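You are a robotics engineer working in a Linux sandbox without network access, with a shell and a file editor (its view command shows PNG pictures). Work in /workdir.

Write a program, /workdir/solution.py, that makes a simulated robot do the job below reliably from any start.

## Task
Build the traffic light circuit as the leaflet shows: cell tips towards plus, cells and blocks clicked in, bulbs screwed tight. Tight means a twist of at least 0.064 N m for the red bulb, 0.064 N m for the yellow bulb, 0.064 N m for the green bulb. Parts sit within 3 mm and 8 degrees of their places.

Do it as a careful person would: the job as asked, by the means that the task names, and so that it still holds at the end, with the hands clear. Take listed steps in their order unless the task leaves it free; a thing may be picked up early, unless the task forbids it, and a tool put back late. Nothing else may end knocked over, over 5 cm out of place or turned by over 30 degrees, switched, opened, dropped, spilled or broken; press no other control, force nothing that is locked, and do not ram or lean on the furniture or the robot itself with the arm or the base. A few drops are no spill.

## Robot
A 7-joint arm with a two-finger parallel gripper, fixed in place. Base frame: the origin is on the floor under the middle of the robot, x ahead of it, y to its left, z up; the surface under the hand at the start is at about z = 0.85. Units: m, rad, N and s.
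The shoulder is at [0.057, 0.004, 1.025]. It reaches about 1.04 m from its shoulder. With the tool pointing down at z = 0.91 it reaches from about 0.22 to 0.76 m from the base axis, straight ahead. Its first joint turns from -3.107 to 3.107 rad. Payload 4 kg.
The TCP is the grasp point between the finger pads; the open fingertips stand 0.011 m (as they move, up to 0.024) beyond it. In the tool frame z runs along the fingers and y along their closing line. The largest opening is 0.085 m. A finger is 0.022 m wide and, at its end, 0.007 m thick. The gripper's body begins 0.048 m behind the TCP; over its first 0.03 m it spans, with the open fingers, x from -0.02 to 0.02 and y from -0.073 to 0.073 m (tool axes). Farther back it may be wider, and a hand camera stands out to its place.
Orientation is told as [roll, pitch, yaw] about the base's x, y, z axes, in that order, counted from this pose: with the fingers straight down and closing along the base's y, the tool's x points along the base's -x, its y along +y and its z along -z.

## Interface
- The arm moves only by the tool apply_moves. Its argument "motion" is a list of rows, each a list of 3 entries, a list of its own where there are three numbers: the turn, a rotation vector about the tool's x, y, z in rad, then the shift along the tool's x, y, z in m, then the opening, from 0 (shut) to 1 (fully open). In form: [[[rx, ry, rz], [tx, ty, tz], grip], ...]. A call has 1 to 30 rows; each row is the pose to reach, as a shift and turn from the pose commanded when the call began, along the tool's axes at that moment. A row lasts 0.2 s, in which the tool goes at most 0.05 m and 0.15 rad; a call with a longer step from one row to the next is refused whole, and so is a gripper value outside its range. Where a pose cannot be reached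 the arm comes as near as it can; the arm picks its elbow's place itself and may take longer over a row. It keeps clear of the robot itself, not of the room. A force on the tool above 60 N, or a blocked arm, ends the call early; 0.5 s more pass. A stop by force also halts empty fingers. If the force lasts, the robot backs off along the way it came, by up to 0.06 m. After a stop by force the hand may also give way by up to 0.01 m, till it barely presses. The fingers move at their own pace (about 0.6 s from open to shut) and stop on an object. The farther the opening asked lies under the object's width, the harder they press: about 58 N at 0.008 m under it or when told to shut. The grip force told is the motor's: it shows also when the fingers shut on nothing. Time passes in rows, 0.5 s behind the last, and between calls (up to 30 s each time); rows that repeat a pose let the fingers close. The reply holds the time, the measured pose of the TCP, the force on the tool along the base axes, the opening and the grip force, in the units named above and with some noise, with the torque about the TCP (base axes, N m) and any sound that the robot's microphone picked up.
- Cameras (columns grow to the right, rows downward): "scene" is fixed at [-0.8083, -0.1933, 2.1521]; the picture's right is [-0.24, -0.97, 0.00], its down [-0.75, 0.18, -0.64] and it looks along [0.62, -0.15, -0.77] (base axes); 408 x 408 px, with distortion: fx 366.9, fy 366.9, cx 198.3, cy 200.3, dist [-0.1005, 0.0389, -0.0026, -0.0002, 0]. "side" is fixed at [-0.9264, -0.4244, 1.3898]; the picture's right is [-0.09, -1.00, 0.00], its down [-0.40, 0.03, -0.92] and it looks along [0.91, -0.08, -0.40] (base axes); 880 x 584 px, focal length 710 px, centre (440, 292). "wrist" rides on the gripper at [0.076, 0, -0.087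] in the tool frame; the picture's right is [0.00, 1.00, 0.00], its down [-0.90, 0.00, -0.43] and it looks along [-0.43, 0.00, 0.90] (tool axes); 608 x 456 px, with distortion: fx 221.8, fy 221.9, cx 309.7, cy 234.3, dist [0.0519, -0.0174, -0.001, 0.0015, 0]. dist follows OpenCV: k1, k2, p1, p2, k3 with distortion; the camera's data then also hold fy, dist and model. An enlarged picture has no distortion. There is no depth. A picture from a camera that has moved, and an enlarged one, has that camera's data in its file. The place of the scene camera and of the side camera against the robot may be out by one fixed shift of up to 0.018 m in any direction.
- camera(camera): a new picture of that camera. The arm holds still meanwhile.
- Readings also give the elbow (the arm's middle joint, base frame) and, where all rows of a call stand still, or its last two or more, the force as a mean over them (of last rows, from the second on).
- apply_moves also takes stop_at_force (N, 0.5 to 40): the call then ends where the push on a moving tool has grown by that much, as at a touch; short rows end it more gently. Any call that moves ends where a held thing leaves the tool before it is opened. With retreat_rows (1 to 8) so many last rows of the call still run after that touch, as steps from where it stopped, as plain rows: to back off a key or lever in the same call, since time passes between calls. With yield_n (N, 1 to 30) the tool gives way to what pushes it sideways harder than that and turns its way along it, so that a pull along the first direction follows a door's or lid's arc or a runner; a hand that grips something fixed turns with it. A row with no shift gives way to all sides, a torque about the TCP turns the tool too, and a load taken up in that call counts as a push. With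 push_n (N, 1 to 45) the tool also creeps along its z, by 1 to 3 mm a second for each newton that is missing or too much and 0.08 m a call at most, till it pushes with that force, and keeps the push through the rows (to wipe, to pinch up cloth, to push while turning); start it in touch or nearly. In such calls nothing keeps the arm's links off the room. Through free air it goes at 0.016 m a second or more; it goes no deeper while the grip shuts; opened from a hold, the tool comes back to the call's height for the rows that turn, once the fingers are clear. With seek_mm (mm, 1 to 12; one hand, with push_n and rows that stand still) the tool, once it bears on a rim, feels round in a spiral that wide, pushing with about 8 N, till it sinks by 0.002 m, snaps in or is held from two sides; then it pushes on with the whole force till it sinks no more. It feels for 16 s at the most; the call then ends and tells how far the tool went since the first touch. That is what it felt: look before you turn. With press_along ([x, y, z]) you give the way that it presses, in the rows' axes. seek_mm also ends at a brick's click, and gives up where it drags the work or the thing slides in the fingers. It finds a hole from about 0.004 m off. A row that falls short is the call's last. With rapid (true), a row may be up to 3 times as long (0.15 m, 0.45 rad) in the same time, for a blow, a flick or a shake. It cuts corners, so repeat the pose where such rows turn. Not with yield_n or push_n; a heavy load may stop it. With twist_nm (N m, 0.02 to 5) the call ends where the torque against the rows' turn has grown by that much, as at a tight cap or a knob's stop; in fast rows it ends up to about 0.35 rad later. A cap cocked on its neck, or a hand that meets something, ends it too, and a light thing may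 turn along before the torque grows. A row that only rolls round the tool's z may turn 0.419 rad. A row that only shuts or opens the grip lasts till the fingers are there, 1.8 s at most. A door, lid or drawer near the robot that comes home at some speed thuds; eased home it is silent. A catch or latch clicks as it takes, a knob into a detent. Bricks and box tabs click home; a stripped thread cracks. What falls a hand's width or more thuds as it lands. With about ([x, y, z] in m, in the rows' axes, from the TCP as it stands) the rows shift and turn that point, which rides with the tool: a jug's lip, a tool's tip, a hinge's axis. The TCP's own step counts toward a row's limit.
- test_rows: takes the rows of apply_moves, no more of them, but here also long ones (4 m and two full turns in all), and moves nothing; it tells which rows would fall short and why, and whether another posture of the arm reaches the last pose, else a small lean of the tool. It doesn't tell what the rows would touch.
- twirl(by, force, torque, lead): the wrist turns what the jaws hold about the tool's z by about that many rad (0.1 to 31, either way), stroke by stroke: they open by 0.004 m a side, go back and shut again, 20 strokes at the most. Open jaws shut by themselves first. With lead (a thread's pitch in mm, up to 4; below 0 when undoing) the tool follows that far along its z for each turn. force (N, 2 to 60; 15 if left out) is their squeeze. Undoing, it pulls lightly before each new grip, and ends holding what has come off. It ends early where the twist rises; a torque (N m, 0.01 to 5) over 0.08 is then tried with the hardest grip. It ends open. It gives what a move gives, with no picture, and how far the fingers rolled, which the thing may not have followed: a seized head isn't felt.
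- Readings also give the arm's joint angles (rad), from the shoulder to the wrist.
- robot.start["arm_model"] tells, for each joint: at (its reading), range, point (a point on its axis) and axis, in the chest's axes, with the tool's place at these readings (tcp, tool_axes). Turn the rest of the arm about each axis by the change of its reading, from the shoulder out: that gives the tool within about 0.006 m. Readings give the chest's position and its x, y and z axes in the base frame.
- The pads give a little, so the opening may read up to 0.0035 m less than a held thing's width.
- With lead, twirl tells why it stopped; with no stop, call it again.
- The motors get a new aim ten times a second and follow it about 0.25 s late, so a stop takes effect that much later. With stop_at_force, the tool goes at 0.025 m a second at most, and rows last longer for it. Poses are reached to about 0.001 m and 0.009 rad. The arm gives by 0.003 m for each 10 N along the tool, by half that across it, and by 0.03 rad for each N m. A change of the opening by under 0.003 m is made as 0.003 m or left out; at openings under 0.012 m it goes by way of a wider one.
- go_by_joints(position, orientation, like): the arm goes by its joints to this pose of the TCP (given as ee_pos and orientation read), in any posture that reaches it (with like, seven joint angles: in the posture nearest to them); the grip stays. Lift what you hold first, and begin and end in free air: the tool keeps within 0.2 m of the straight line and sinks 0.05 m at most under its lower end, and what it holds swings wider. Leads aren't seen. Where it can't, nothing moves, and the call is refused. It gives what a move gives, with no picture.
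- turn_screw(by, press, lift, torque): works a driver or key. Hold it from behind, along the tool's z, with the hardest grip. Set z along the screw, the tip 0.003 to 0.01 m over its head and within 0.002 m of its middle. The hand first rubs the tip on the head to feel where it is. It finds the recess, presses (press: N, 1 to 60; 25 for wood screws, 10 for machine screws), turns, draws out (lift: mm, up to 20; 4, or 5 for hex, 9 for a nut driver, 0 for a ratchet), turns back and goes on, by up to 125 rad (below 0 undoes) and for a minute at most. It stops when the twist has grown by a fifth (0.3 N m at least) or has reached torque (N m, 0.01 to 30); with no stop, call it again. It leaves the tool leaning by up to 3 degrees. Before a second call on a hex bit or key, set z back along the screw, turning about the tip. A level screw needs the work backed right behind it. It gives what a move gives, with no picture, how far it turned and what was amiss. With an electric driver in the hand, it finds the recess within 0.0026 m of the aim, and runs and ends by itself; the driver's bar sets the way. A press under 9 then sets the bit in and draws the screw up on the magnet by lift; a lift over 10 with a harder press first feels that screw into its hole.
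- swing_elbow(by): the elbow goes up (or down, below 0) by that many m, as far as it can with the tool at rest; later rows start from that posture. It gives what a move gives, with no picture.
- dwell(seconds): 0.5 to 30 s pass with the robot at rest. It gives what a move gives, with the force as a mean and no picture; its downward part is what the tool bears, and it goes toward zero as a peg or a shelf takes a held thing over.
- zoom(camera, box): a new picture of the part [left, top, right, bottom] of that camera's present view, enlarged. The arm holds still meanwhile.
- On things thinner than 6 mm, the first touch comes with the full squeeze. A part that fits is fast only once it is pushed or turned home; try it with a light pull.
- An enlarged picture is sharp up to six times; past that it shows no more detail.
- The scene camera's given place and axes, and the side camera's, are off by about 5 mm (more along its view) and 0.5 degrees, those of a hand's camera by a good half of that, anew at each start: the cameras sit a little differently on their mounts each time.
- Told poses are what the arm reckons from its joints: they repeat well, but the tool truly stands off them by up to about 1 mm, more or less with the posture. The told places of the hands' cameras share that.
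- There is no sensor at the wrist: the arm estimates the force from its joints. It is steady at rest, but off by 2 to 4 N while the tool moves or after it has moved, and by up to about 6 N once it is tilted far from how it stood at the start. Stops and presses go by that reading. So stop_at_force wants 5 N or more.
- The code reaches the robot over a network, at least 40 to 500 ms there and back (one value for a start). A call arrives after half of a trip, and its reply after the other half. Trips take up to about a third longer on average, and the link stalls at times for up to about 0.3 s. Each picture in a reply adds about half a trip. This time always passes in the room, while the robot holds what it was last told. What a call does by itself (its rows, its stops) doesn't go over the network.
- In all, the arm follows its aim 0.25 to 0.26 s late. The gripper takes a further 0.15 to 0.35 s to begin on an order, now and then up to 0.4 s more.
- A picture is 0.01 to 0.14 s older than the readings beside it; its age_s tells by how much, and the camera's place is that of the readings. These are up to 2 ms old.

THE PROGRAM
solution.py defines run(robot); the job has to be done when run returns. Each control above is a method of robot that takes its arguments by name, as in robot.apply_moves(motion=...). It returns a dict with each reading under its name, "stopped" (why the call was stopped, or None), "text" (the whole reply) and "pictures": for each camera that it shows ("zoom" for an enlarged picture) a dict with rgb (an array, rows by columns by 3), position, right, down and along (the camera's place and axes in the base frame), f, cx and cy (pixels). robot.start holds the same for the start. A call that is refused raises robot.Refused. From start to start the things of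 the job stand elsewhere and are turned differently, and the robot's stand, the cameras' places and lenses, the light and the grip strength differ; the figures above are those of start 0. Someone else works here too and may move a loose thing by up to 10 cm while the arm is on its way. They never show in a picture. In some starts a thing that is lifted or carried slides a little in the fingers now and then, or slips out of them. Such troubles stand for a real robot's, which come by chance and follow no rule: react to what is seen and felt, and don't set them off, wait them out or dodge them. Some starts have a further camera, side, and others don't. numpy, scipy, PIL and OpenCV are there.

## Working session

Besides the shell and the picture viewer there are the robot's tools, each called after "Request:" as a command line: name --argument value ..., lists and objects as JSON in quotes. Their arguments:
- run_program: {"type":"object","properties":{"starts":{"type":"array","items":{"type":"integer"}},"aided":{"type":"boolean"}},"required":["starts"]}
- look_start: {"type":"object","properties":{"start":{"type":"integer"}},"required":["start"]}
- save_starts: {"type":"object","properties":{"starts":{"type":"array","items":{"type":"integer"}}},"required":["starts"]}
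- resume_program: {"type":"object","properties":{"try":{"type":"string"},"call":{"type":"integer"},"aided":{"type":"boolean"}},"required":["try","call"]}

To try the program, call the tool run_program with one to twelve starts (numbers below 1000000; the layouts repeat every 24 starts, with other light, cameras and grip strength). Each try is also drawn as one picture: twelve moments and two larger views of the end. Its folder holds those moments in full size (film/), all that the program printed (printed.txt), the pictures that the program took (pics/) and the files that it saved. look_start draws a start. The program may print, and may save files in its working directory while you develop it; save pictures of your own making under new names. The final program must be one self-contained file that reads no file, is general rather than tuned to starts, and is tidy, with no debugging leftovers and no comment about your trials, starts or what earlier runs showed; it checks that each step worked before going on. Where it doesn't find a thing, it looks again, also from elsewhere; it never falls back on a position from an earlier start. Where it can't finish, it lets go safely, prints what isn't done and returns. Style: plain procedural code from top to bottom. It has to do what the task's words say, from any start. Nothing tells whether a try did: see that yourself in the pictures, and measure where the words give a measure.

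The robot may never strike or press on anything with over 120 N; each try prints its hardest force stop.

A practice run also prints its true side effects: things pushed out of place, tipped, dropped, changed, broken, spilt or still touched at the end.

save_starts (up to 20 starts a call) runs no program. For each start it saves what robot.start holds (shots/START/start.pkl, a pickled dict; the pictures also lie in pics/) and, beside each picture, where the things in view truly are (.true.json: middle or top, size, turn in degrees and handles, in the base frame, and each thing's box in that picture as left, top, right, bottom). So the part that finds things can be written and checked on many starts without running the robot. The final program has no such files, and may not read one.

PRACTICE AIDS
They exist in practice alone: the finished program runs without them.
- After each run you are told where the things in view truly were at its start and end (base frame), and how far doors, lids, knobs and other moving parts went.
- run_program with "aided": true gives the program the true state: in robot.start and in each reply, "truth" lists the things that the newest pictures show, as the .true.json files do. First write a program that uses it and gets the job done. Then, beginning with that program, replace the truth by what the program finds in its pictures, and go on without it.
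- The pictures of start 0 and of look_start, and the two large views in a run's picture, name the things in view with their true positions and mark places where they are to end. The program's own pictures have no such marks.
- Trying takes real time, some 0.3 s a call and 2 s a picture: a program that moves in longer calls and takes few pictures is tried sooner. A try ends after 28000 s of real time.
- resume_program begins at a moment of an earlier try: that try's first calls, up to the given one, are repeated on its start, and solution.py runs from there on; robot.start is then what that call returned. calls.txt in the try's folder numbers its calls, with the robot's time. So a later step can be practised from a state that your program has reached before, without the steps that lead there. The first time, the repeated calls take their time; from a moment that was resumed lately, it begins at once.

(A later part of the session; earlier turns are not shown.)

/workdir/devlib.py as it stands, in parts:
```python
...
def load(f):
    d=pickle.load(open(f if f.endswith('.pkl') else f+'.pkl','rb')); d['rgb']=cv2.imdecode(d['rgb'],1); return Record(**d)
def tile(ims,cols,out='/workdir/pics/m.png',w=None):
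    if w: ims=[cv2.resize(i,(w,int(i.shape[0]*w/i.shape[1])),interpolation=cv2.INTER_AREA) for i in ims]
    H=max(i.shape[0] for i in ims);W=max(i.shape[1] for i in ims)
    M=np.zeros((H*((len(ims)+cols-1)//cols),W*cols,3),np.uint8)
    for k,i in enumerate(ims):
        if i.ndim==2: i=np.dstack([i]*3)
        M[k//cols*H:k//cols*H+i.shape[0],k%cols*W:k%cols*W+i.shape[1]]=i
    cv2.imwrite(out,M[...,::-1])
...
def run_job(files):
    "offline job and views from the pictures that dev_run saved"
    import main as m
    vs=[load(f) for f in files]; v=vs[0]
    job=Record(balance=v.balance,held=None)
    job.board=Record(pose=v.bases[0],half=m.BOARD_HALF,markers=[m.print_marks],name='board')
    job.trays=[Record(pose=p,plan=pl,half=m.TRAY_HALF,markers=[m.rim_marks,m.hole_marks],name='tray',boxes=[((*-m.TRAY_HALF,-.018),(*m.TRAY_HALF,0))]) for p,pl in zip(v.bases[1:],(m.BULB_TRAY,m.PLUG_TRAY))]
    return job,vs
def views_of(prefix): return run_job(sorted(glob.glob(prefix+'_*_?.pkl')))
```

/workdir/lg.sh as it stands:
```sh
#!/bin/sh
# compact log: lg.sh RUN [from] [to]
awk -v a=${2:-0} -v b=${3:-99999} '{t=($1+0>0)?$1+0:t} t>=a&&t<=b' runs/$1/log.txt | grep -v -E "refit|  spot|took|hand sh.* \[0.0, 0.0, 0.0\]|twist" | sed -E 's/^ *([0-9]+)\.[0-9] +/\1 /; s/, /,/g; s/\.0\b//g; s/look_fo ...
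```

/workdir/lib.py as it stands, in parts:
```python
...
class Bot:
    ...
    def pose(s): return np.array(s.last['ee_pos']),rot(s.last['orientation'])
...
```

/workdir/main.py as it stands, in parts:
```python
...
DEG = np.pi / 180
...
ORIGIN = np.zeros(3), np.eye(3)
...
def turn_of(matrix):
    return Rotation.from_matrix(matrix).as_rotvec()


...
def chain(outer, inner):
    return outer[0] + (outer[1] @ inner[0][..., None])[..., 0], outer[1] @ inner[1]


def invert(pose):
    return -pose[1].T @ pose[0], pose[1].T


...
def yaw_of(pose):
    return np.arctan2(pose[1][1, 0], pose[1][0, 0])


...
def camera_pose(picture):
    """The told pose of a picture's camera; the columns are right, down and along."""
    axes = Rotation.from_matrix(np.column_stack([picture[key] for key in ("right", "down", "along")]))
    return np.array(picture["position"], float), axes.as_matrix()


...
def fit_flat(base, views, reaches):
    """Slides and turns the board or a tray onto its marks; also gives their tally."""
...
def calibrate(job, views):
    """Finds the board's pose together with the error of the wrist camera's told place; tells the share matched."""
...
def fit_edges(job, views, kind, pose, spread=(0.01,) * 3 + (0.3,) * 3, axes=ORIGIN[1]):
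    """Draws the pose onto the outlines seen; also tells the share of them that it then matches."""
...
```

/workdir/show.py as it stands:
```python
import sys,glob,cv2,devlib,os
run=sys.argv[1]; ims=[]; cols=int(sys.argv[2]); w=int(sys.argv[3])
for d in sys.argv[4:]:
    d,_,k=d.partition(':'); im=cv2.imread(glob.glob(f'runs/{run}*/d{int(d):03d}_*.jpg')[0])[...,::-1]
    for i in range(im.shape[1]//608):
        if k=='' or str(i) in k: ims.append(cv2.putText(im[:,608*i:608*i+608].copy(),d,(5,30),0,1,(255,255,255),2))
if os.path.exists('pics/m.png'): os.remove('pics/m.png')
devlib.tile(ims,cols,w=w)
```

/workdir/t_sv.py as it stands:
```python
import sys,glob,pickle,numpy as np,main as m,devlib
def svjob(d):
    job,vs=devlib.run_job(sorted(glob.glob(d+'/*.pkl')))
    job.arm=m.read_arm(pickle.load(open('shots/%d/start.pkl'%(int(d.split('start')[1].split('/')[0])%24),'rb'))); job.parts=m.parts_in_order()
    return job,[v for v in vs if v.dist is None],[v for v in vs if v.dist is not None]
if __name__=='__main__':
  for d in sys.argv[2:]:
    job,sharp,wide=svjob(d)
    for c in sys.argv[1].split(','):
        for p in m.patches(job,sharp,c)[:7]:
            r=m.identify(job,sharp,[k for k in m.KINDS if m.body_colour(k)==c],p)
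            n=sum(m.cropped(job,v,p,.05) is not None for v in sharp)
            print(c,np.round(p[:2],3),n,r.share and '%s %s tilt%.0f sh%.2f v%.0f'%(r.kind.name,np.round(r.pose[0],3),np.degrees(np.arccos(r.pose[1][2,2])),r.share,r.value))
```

```bash
cd /workdir && ./lg.sh 026_start34 | awk '/seated green holder/{f=1} f' | head -100
```

```text
542 seated green holder True fast c0.90 dz-0.3 err[1,0,0] tt0 d044
551 LF red bulb True sh0.62 v744 tilt96 r0.56 [1.1,0.2,1.8] err[2,0,1] tt96 d045
551 grip 4.3 w27 -37/10 m3 > stand
red bulb: it no longer lies as it did
575 LF red bulb True sh0.63 v779 tilt92 r0.56 [-1,-0.4,-2.4] err[1,0,-2] tt96 d047
575 grip 4.5 w27 +10/10 m4 > lay
red bulb: the fingers met something on the way down
606 LF red bulb False sh0.43 v555 tilt96 r0.56 [-0.6,0.6,1.5] d049
red bulb: it is not where it was looked for
674 survey [[430.6,-339.1],[429.7,240]] missing ['red bulb','green bulb','red button','green button block']
726 LF red bulb True sh0.53 v727 tilt94 r0.56 [1.2,-1.7,-10.7] err[1,0,-1] tt96 d050
726 grip 4.7 w27 +15/10 m4 > lay
red bulb: the fingers met something on the way down
761 LF red bulb True sh0.43 v632 tilt93 r0.56 [-0.7,-0,0.8] err[0,0,-1] tt96 d052
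761 grip 4 w27 -33/0 m3 > stand
red bulb: the fingers met something on the way down
788 LF red bulb True sh0.65 v823 tilt96 r0.56 [0.6,-0,-0.3] err[1,0,0] tt96 d054
788 grip 5 w27 -19/10 m4 > lay
red bulb: the fingers met something on the way down
809 LF red bulb True sh0.48 v670 tilt95 r0.56 [0.6,0.1,0.9] err[2,0,0] tt96 d056
809 grip 4.5 w27 -12/0 m4 > lay
819 reached sh0.84 [-1.9,-0.2,-0.8] d057
820 hand sh0.40 [-0.6,-0.6,-0.2] [0,0,0.1] err[1,1,1] tt96 d058
829 touch left 1.4 [-1,1,0] 
841 LF red bulb True sh0.54 v726 tilt92 r0.56 [1.7,-1.4,-3.7] err[0,0,-3] tt96 d060
841 grip 2.7 w27 +62/0 m5 > stand
red bulb: the fingers met something on the way down
871 LF red bulb True sh0.50 v694 tilt94 r0.56 [0.2,0.4,2.2] err[0,1,0] tt96 d062
871 grip 2.6 w27 -34/0 m5 > stand
886 reached sh0.77 [0.7,-0.5,-0.3] d063
887 hand sh0.54 [0.1,0.3,0.1] [0,0,-0] err[1,1,0] tt96 d064
897 hand sh0.59 [0.8,0.1,0.1] [-0,-0,0] err[1,0,1] tt2 d065
899 touch left 46.6 [-1,1,-1] 
916 SOUGHT left 45.3 [-1.3,-1.9,-1.3] 
red bulb: it does not go onto its place on the tray
928 touch left -0.1 [1,-0,2] 
940 LF red bulb True sh0.65 v825 tilt94 r0.56 [1.1,0.4,0.2] err[1,0,-1] tt96 d066
940 grip 2.6 w27 -34/0 m5 > stand
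956 reached sh0.77 [-0.3,0.7,-0.2] d067
958 hand sh0.53 [-0.3,-0.3,-0.2] [-0,-0,-0] err[0,0,-1] tt96 d068
965 hand sh0.57 [0.8,0.1,0.1] [0,-0,0] err[1,0,1] tt2 d069
967 touch left 48.3 [-2,1,-2] 
984 SOUGHT left 42.2 [1.3,2.9,-6.1] 
red bulb: it does not go onto its place on the tray
988 hand sh0.62 [0.2,0.2,5.4] [0,-0,0] err[7,3,-4] tt39 d070
991 touch left 5.6 [-1,3,-3] 
1004 LF red bulb True sh0.65 v804 tilt93 r0.55 [10.3,8.4,-8.5] err[1,0,1] tt95 d071
1004 grip 3.4 w27 +33/0 m5 > stand
1022 reached sh0.94 [-0.5,-0.5,-0.1] d072
1023 hand sh0.71 [1.1,-1.4,0.8] [0,-0,-0] err[0,1,0] tt95 d073
1027 SHORT n: row 7 (row 7: joint 6 at its end (1 is at the shoulder); short by 0.007 m and 0.105 [-0.5,1,0.2,0.4,0,2,-1
1028 SHORT n: row 1 (row 1: joint 6 at its end (1 is at the shoulder); short by 0.004 m and 0.017 [-0.6,1,0.2,0.4,0.1,2,
1029 SHORT n: row 1 (row 1: joint 6 at its end (1 is at the shoulder); short by 0.008 m and 0.017 [-0.5,0.9,0.3,0.5,-0.1
1035 UNWIND from [-0.55,0.98,0.15,0.44,0.07,2.05,-1.9] to [-0.56,0.06,0.13,1.34,-0.01,1.31,0.02]
1042 touch left 45 [-1,1,-2] 
1060 SOUGHT left 44.4 [-0.4,1,-0.6] 
red bulb: it does not go onto its place on the tray
1067 SHORT n: row 8 (row 8: joint 6 at its end (1 is at the shoulder); short by 0.01 m and 0.105 r [-1.1,1.2,-0.8,0.3,0,
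1069 SHORT n: row 2 (row 2: joint 6 at its end (1 is at the shoulder); short by 0.002 m and 0.052 [-1.1,1.1,-0.7,0.4,0,2
1071 SHORT n: row 2 (row 2: joint 6 at its end (1 is at the shoulder); short by 0.009 m and 0.017 [-1.1,1,-0.7,0.4,-0.1,
1071 UNWIND from [-1.09,1.14,-0.66,0.35,-0.03,2.05,-1.72] to [-1.14,1.01,-0.7,0.45,-0.07,2.05,-1.79]
1073 SHORT n: row 2 (row 2: joint 6 at its end (1 is at the shoulder); short by 0.003 m and 0.035 [-1.1,1,-0.7,0.4,-0,2.
1075 SHORT n: row 2 (row 2: joint 6 at its end (1 is at the shoulder); short by 0.004 m and 0.035 [-1.1,1,-0.6,0.5,-0,2,
Stopped: the arm did not get there: out of reach
1084 touch left 0 [-0,0,2] 
1090 SHORT n: row 6 (row 6: joint 6 at its end (1 is at the shoulder); short by 0.026 m and 0.017 [-0.1,0.8,0.9,0.6,-0.1
Not done: red bulb,yellow bulb,green bulb,red button,yellow button block,green button block
1090 cpu 166 wall 1342 mem 582
```

```bash
cd /workdir && ls runs/026_start34/film; python3 - <<'E'
import cv2,devlib,glob
R='runs/026_start34/'
ims=[cv2.imread(R+n)[...,::-1] for n in ('map1.jpg','map2.jpg')]+[cv2.imread(f)[...,::-1] for f in sorted(glob.glob(R+'film/*.png'))[-3:-1]]
devlib.tile(ims,2,w=812)
E
```

```text
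00_0s.png
01_44s.png
02_67s.png
03_133s.png
04_187s.png
05_237s.png
06_335s.png
07_416s.png
08_578s.png
09_831s.png
10_924s.png
11_1091s.png
```

View /workdir/pics/m.png

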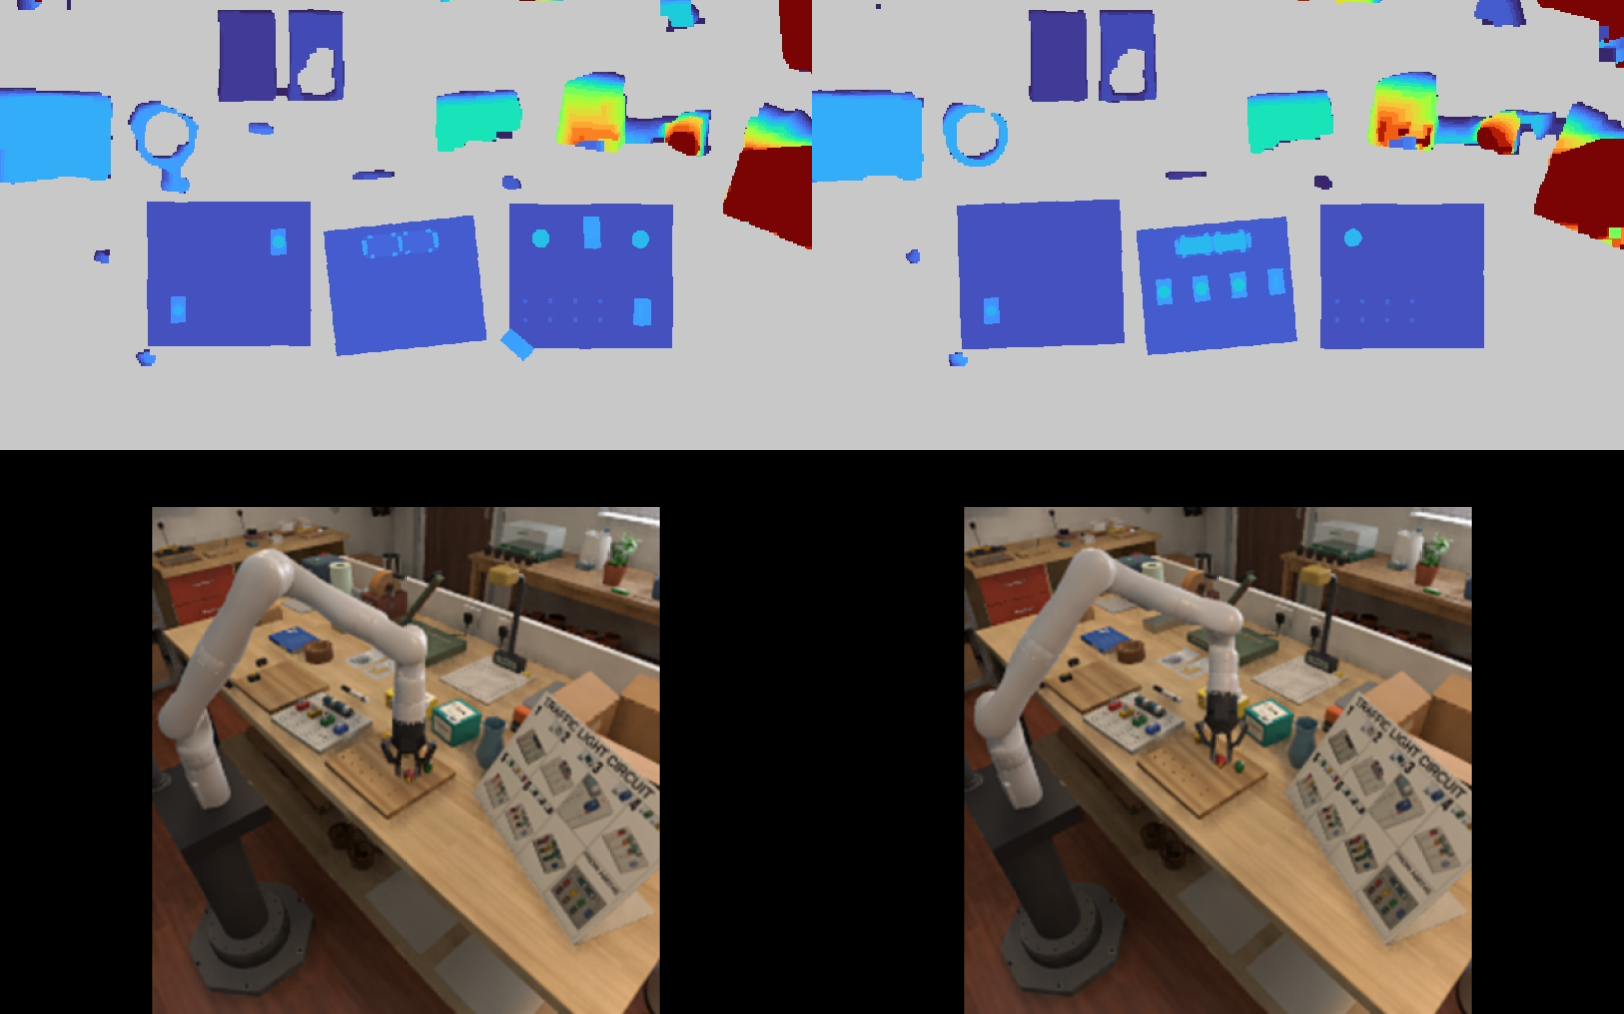

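```bash
cd /workdir && grep -E "survey|calib" runs/026_start34/log.txt | cut -c1-200; python3 t_sv.py red,green,black runs/026_start34/sv1 runs/026_start34/sv2 | cut -c1-110; python3 show.py 026_start34 3 520 045 049 >/dev/null
```

```text
  43.6 calibrate 0.92 [413.8, -41.4, 871.0] [-0.6, 0.1, 5.2] [-0.17  0.26 -0.86]
  89.3 survey [[431.4, -338.9], [430.6, 240.8]] missing ['red holder', 'green holder', 'red bulb', 'red button block', 'green button block']
 674.2 survey [[430.6, -339.1], [429.7, 240.0]] missing ['red bulb', 'green bulb', 'red button block', 'green button block']
red [ 0.573 -0.209] 4 red bulb [ 0.577 -0.209  0.861] tilt23 sh0.40 v495
red [0.57  0.325] 5 red holder [0.574 0.325 0.868] tilt68 sh0.25 v599
green [ 0.492 -0.422] 5 green bulb [ 0.491 -0.417  0.884] tilt15 sh0.35 v407
green [0.66 0.19] 6 green holder [0.657 0.19  0.863] tilt83 sh0.27 v676
black [0.3   0.367] 4 red button block [0.299 0.368 0.862] tilt110 sh0.37 v1039
black [0.456 0.433] 4 red button block [0.456 0.436 0.862] tilt91 sh0.43 v707
black [0.579 0.064] 3 red button block [0.579 0.063 0.865] tilt167 sh0.40 v245
black [ 0.642 -0.506] 2 yellow button block [ 0.64  -0.493  0.888] tilt119 sh0.11 v950
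black [ 0.636 -0.482] 2 red button block [ 0.639 -0.497  0.884] tilt163 sh0.09 v912
black [0.363 0.319] 5 yellow button block [0.372 0.319 0.88 ] tilt1 sh0.30 v619
black [0.387 0.316] 5 yellow button block [0.373 0.321 0.876] tilt2 sh0.38 v700
red [ 0.575 -0.207] 5 red bulb [ 0.576 -0.209  0.864] tilt18 sh0.43 v493
red [0.392 0.042] 3 red holder [0.402 0.043 0.882] tilt1 sh0.42 v666
red [0.416 0.045] 4 red holder [0.403 0.044 0.882] tilt3 sh0.44 v691
green [ 0.494 -0.423] 5 green bulb [ 0.49  -0.419  0.884] tilt8 sh0.30 v406
green [ 0.404 -0.078] 5 green holder [ 0.414 -0.075  0.882] tilt4 sh0.41 v619
green [ 0.428 -0.075] 4 green holder [ 0.416 -0.077  0.88 ] tilt2 sh0.31 v525
black [0.296 0.369] 5 red button block [0.294 0.368 0.863] tilt105 sh0.36 v1028
black [0.455 0.435] 6 green button block [0.456 0.437 0.862] tilt91 sh0.44 v725
black [0.578 0.06 ] 4 red button block [0.584 0.063 0.854] tilt78 sh0.33 v281
black [ 0.641 -0.477] 2 yellow button block [ 0.651 -0.471  0.879] tilt151 sh0.11 v956
black [0.362 0.315] 5 yellow button block [0.371 0.318 0.877] tilt2 sh0.41 v611
black [ 0.659 -0.399] 3 red button block [ 0.654 -0.405  0.873] tilt85 sh0.08 v-219
black [0.893 0.198] 0 0.0
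```

View /workdir/pics/m.png

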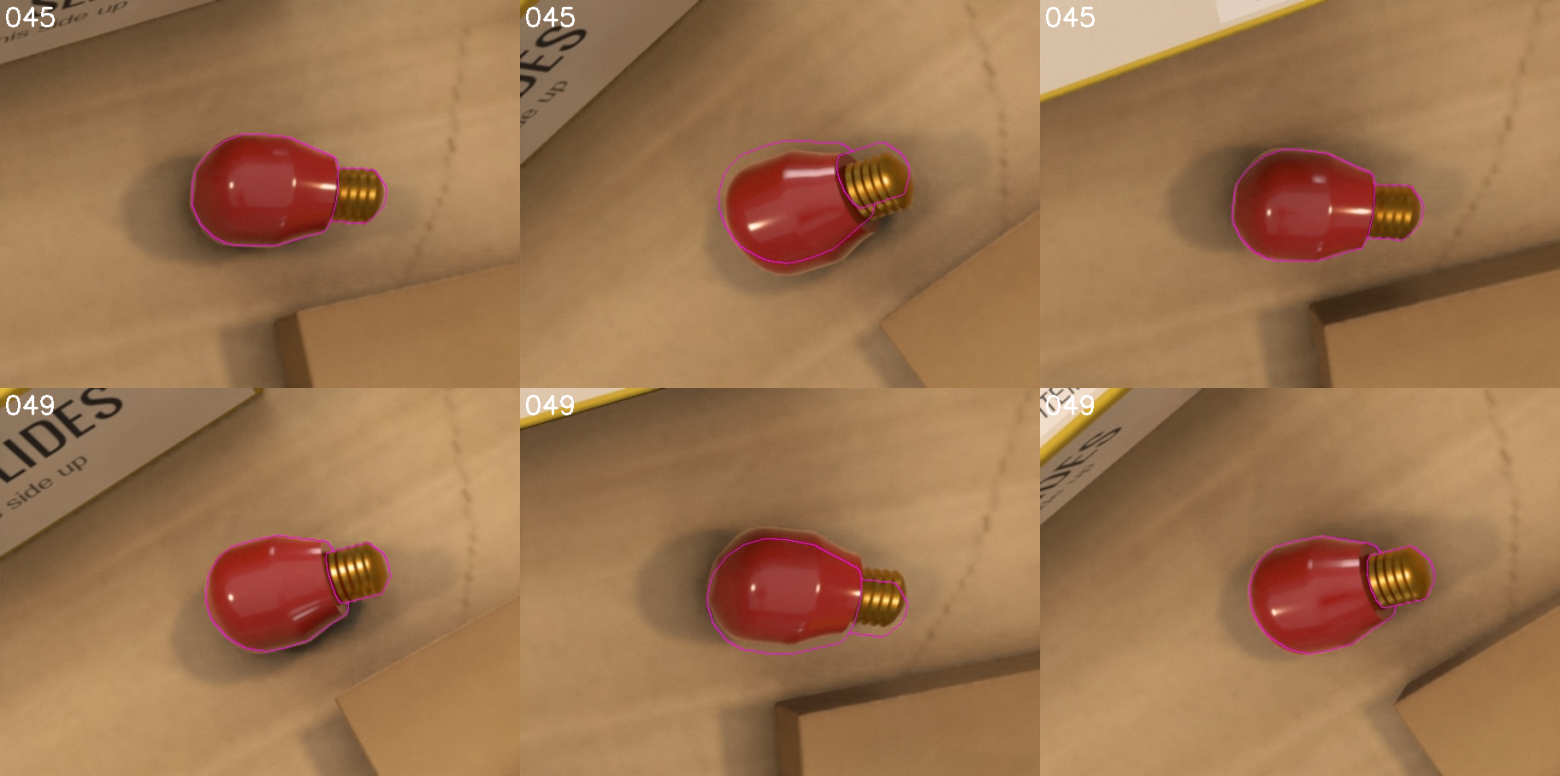

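```bash
cd /workdir && cat > t_cal.py <<'E'
import sys,glob,json,pickle,cv2,numpy as np,main as m,devlib
from main import *
def pic(f):
    d=json.load(open(f)); d['rgb']=cv2.imread(f[:-4]+'png')[...,::-1].copy(); return d
for run in sys.argv[1:]:
    fs=sorted(glob.glob(f'runs/{run}/pics/*.json'),key=lambda f:int(f.split('/')[-1].split('_')[0])); fs=[f for f in fs if 'scene' not in f and 'side' not in f][1:]
    P=[json.load(open(f)) for f in fs[:60]]
    d=[np.linalg.norm(np.array(a['position'])-b['position'])*1000 for a,b in zip(P,P[1:]) if 'dist' in a and 'dist' not in b]
    calls=[l.split() for l in open(f'runs/{run}/calls.txt')]
    dt=[float(b[1])-float(a[1]) for a,b in zip(calls,calls[1:]) if b[3]=='zoom']
    print(run,'zoom time %.2f'%np.median(dt),'age',np.round(np.percentile([p['age_s'] for p in P],[10,50,90]),2),'moved',np.round([x for x in d if x<20],1).tolist())
E
python3 t_cal.py 026_start34 026_start33 026_start28 026_start30 026_start25 026_start16; sed -n 1,32p runs/026_start34/calls.txt | awk '{printf "%s:%s %s; ",$1,$2,$4}'
```

```text
026_start34 zoom time 0.10 age [0.02 0.04 0.05] moved [0.1, 0.0, 0.2, 0.2, 0.1, 0.2, 0.3, 0.4, 0.8, 0.2, 0.4, 0.1, 0.5, 0.4, 0.1, 0.5, 0.3, 0.2, 0.5]
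026_start33 zoom time 0.20 age [0.09 0.1  0.11] moved [0.3, 0.3, 0.2, 0.1, 0.0, 0.1, 0.5, 0.3, 0.4, 0.5, 0.3, 0.2, 0.2, 0.2, 0.4, 0.6, 0.1, 0.1, 0.1]
026_start28 zoom time 0.10 age [0.02 0.04 0.06] moved [0.1, 0.1, 0.0, 0.1, 0.2, 1.3, 0.2, 0.0, 0.4, 0.5, 0.0, 0.4, 0.4, 0.1, 0.1, 0.8, 0.4, 0.2, 0.3]
026_start30 zoom time 0.20 age [0.02 0.03 0.04] moved [0.3, 0.2, 0.0, 0.0, 0.1, 0.1, 0.4, 0.4, 0.1, 0.1, 0.3, 0.5, 0.1, 0.1, 0.2, 0.7, 0.4, 0.2, 0.4]
026_start25 zoom time 0.20 age [0.02 0.03 0.04] moved [0.0, 0.4, 0.3, 0.0, 0.1, 0.1, 0.4, 0.4, 0.1, 0.3, 0.3, 0.2, 0.1, 0.3, 0.6, 0.4, 0.1, 0.5, 0.5]
026_start16 zoom time 0.10 age [0.02 0.04 0.05] moved [0.2, 0.2, 0.3, 0.0, 0.0, 0.1, 0.4, 0.2, 0.3, 0.2, 0.2, 0.1, 0.2, 0.2, 0.2, 0.1, 0.0, 0.3, 0.1]
1:1.2 apply_moves; 2:10.0 go_by_joints; 3:11.2 apply_moves; 4:11.3 camera; 5:13.5 apply_moves; 6:13.6 camera; 7:17.6 apply_moves; 8:18.5 swing_elbow; 9:18.6 camera; 10:22.5 apply_moves; 11:22.8 zoom; 12:25.4 apply_moves; 13:27.5 apply_moves; 14:27.6 zoom; 15:32.7 apply_moves; 16:32.8 zoom; 17:37.8 apply_moves; 18:37.9 zoom; 19:42.8 apply_moves; 20:43.6 apply_moves; 21:43.6 zoom; 22:47.5 apply_moves; 23:49.4 swing_elbow; 24:49.4 camera; 25:49.6 zoom; 26:51.4 apply_moves; 27:52.3 swing_elbow; 28:52.4 camera; 29:52.5 zoom; 30:54.4 apply_moves; 31:54.5 camera; 32:54.6 zoom; 
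```

```bash
cd /workdir && cat > t_cal.py <<'E'
import sys,glob,json,pickle,cv2,numpy as np,main as m,devlib
from main import *
def view(f,E):
    p=json.load(open(f)); told=camera_pose(p); mount=np.array([.076,0,-.087]),np.column_stack([[0,1,0],[-.9063,0,-.4226],[-.4226,0,.9063]])
    return Record(rgb=cv2.imread(f[:-4]+'png')[...,::-1].copy(),told=told,pose=chain(told,E),focal=np.array([p['f'],p.get('fy',p['f'])]),centre=np.array([p['cx'],p['cy']])-.5,dist=p.get('dist'),tool=chain(told,invert(mount)))
def near(run):
    fs=sorted(glob.glob(f'runs/{run}/pics/*.json'),key=lambda f:int(f.split('/')[-1].split('_')[0])); fs=[f for f in fs if 'scene' not in f and 'side' not in f][1:]
    i=next(k for k,f in enumerate(fs) if 'zoom' in f); j=next(k for k in range(i,99) if 'wrist' in fs[k])
    return [view(f,ORIGIN) for f in fs[i:j]]
def show(job): print('  board',(job.board.pose[0]*1000).round(1),'%.2f'%np.degrees(yaw_of(job.board.pose)),'E',(job.mount_error[0]*1000).round(1),(turn_of(job.mount_error[1])/DEG).round(2))
if __name__=='__main__':
  for run in sys.argv[1:]:
    job,sv=devlib.run_job(sorted(glob.glob(f'runs/{run}/sv1/*.pkl'))); vs=near(run); job.mount_error=ORIGIN
    print(run,len(vs),'twists',[round(np.degrees(np.arctan2(v.told[1][1,0],v.told[1][0,0]))) for v in vs],[(v.told[0]*1000).round().tolist() for v in vs])
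    for rep in range(3):
        print('%.2f'%calibrate(job,vs),end=''); show(job)
    print('   each',[((fit_flat(job.board,[v],(.003,.002,.0012))[0][0]-job.board.pose[0])[:2]*1000).round(1).tolist() for v in vs])
    out=[]
    for v in sv[1::2]:
        v.pose=chain(v.told,job.mount_error); p,a,b=fit_flat(job.board,[v],(.006,.004,.003,.002))
        if a>60: out.append(((p[0]-job.board.pose[0])[:2]*1000).round(1).tolist())
    print('   far',out)
E
python3 t_cal.py 026_start34 026_start33 026_start28 026_start16
```

```text
026_start34 5 twists [-96, -97, 29, -97, 137] [[377.0, -36.0, 1331.0], [377.0, -38.0, 1140.0], [378.0, 26.0, 1140.0], [535.0, -58.0, 1141.0], [363.0, -99.0, 1141.0]]
0.92  board [413.8 -41.4 871. ] -83.38 E [-0.7  0.1  5.2] [-0.17  0.27 -0.87]
0.92  board [413.8 -41.4 871. ] -83.37 E [-0.7  0.1  5.2] [-0.17  0.27 -0.87]
0.92  board [413.8 -41.4 871. ] -83.37 E [-0.7  0.1  5.2] [-0.17  0.27 -0.87]
   each [[0.0, -0.0], [0.2, -0.1], [-0.0, 0.0], [-0.4, 0.1], [0.0, -0.0]]
   far [[-4.6, 2.6], [-2.5, 0.9], [-0.1, 0.3], [2.5, 0.8], [2.6, -1.6], [-0.2, -1.8], [-2.9, -1.2]]
026_start33 5 twists [-133, -133, -7, -133, 101] [[331.0, -250.0, 1330.0], [329.0, -249.0, 1140.0], [373.0, -190.0, 1140.0], [447.0, -357.0, 1140.0], [274.0, -298.0, 1140.0]]
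0.93  board [ 359.4 -276.7  871. ] -130.66 E [-1.4 -1.1  3. ] [ 0.08  0.35 -0.44]
0.93  board [ 359.4 -276.7  871. ] -130.66 E [-1.4 -1.1  3. ] [ 0.08  0.35 -0.44]
0.93  board [ 359.4 -276.7  871. ] -130.66 E [-1.4 -1.1  3. ] [ 0.08  0.35 -0.44]
   each [[-0.0, 0.0], [-0.1, 0.1], [0.1, 0.1], [0.0, -0.1], [-0.0, -0.1]]
   far [[-0.3, 0.1], [-0.3, 0.1], [0.2, -0.0], [0.4, -0.7], [-0.2, -0.6], [-0.2, -0.2], [-0.4, -0.0], [-0.4, -0.0]]
026_start28 5 twists [-133, -134, -7, -134, 101] [[292.0, -216.0, 1329.0], [289.0, -218.0, 1140.0], [329.0, -168.0, 1140.0], [405.0, -328.0, 1140.0], [242.0, -258.0, 1141.0]]
0.95  board [ 319.7 -245.5  871. ] -129.01 E [-0.2 -0.1 -7.4] [-0.13 -0.21  0.27]
0.95  board [ 319.7 -245.5  871. ] -129.02 E [-0.2 -0.1 -7.4] [-0.13 -0.21  0.28]
0.95  board [ 319.7 -245.5  871. ] -129.02 E [-0.2 -0.1 -7.4] [-0.13 -0.21  0.28]
   each [[0.0, 0.0], [0.3, -0.2], [-0.1, -0.0], [-0.1, -0.1], [0.1, 0.1]]
   far [[-0.4, -1.5], [0.2, -0.9], [-0.2, -0.2], [-0.4, 0.4], [-1.5, 0.7], [0.3, 0.9], [0.4, 0.3], [0.8, -0.6]]
026_start16 4 twists [-134, -134, -8, 99] [[415.0, -349.0, 1330.0], [419.0, -352.0, 1139.0], [480.0, -273.0, 1141.0], [341.0, -414.0, 1142.0]]
0.97  board [ 446.8 -374.5  871. ] -134.59 E [-3.4  1.7 -1.3] [-0.21 -0.07  0.02]
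0.97  board [ 446.8 -374.5  871. ] -134.59 E [-3.4  1.7 -1.3] [-0.21 -0.07  0.02]
0.97  board [ 446.8 -374.5  871. ] -134.59 E [-3.4  1.7 -1.3] [-0.21 -0.07  0.02]
   each [[-0.0, 0.0], [0.1, -0.0], [-0.1, -0.0], [0.0, 0.1]]
   far [[-0.0, 2.1], [0.1, 0.7], [1.2, 0.7], [1.1, -0.4], [-0.0, 0.2], [-0.4, 1.2], [-1.1, 2.3], [-1.1, 0.4], [-0.5, -0.7], [0.6, -1.3]]
```

```bash
cd /workdir && cat > t_cal2.py <<'E'
from t_cal import *
def shares(job,run):
    out=[]
    for f in sorted(glob.glob(f'runs/{run}/d*_look_0.pkl'))[:22]:
        j,vs=devlib.views_of(f.split('_look')[0])
        if not vs[0].kind: continue
        for v in vs: v.pose=chain(v.told,job.mount_error)
        kind=[k for k in KINDS if k.name==vs[0].kind][0]; out.append(fit_edges(j,vs,kind,vs[0].fit)[1])
    return 'shares mean %.2f min %.2f'%(np.mean(out),np.min(out))
for run in sys.argv[1:]:
    job,sv=devlib.run_job(sorted(glob.glob(f'runs/{run}/sv1/*.pkl'))); vs=near(run); job.mount_error=ORIGIN
    calibrate(job,vs); print(run,shares(job,run),end=''); show(job)
    for v in sv: v.pose=chain(v.told,job.mount_error)
    s=calibrate(job,vs+sv[1::2]); print('      %.2f '%s,shares(job,run),end=''); show(job)
E
python3 t_cal2.py 026_start34 026_start33 026_start28 026_start16 026_start25 026_start30 025_start24 025_start26
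```

```text
026_start34 shares mean 0.55 min 0.37  board [413.8 -41.4 871. ] -83.38 E [-0.7  0.1  5.2] [-0.17  0.27 -0.87]
      0.82  shares mean 0.78 min 0.60  board [413.7 -41.4 871. ] -84.23 E [0.6 0.  4.9] [-0.19 -0.14 -0.11]
026_start33 shares mean 0.80 min 0.10  board [ 359.4 -276.7  871. ] -130.66 E [-1.4 -1.1  3. ] [ 0.08  0.35 -0.44]
      0.92  shares mean 0.80 min 0.09  board [ 359.3 -276.7  871. ] -130.73 E [-1.1 -1.   3. ] [ 0.1   0.27 -0.4 ]
026_start28 shares mean 0.61 min 0.06  board [ 319.7 -245.5  871. ] -129.01 E [-0.2 -0.1 -7.4] [-0.13 -0.21  0.27]
      0.97  shares mean 0.66 min 0.01  board [ 319.6 -245.5  871. ] -128.79 E [-0.4 -0.5 -7.8] [-0.22 -0.12  0.06]
026_start16 shares mean 0.74 min 0.56  board [ 446.8 -374.5  871. ] -134.59 E [-3.4  1.7 -1.3] [-0.21 -0.07  0.02]
      0.96  shares mean 0.83 min 0.65  board [ 446.8 -374.6  871. ] -134.92 E [-2.9  1.9 -1.4] [-0.17 -0.23  0.31]
026_start25 shares mean 0.82 min 0.62  board [ 374.7 -374.7  871. ] -135.24 E [-0.5 -1.5  1.6] [-0.02 -0.22  0.29]
      0.96  shares mean 0.84 min 0.64  board [ 374.7 -374.7  871. ] -135.14 E [-0.8 -1.   1.6] [ 0.08 -0.16  0.2 ]
026_start30 shares mean 0.83 min 0.62  board [ 445.4 -312.   871. ] -140.40 E [-2.2 -1.6  1.4] [ 0.12  0.28 -0.23]
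      0.82  shares mean 0.84 min 0.62  board [ 445.4 -312.   871. ] -140.61 E [-1.7 -1.6  1.6] [ 0.13  0.16 -0.05]
025_start24 shares mean 0.83 min 0.62  board [ 306.5 -324.5  871. ] -139.42 E [-0.   1.7  6.8] [-0.14 -0.07  0.26]
      0.89  shares mean 0.85 min 0.61  board [ 306.5 -324.6  871. ] -139.27 E [0.1 1.6 7. ] [-0.15 -0.07  0.11]
025_start26 shares mean 0.74 min 0.59  board [ 315.4 -329.   871. ] -136.57 E [-0.9 -2.4  1.5] [-0.22 -0.02  0.22]
      0.92  shares mean 0.84 min 0.65  board [ 315.4 -329.   871. ] -136.25 E [-0.8 -2.4  1.3] [-0.23  0.03 -0.09]
```

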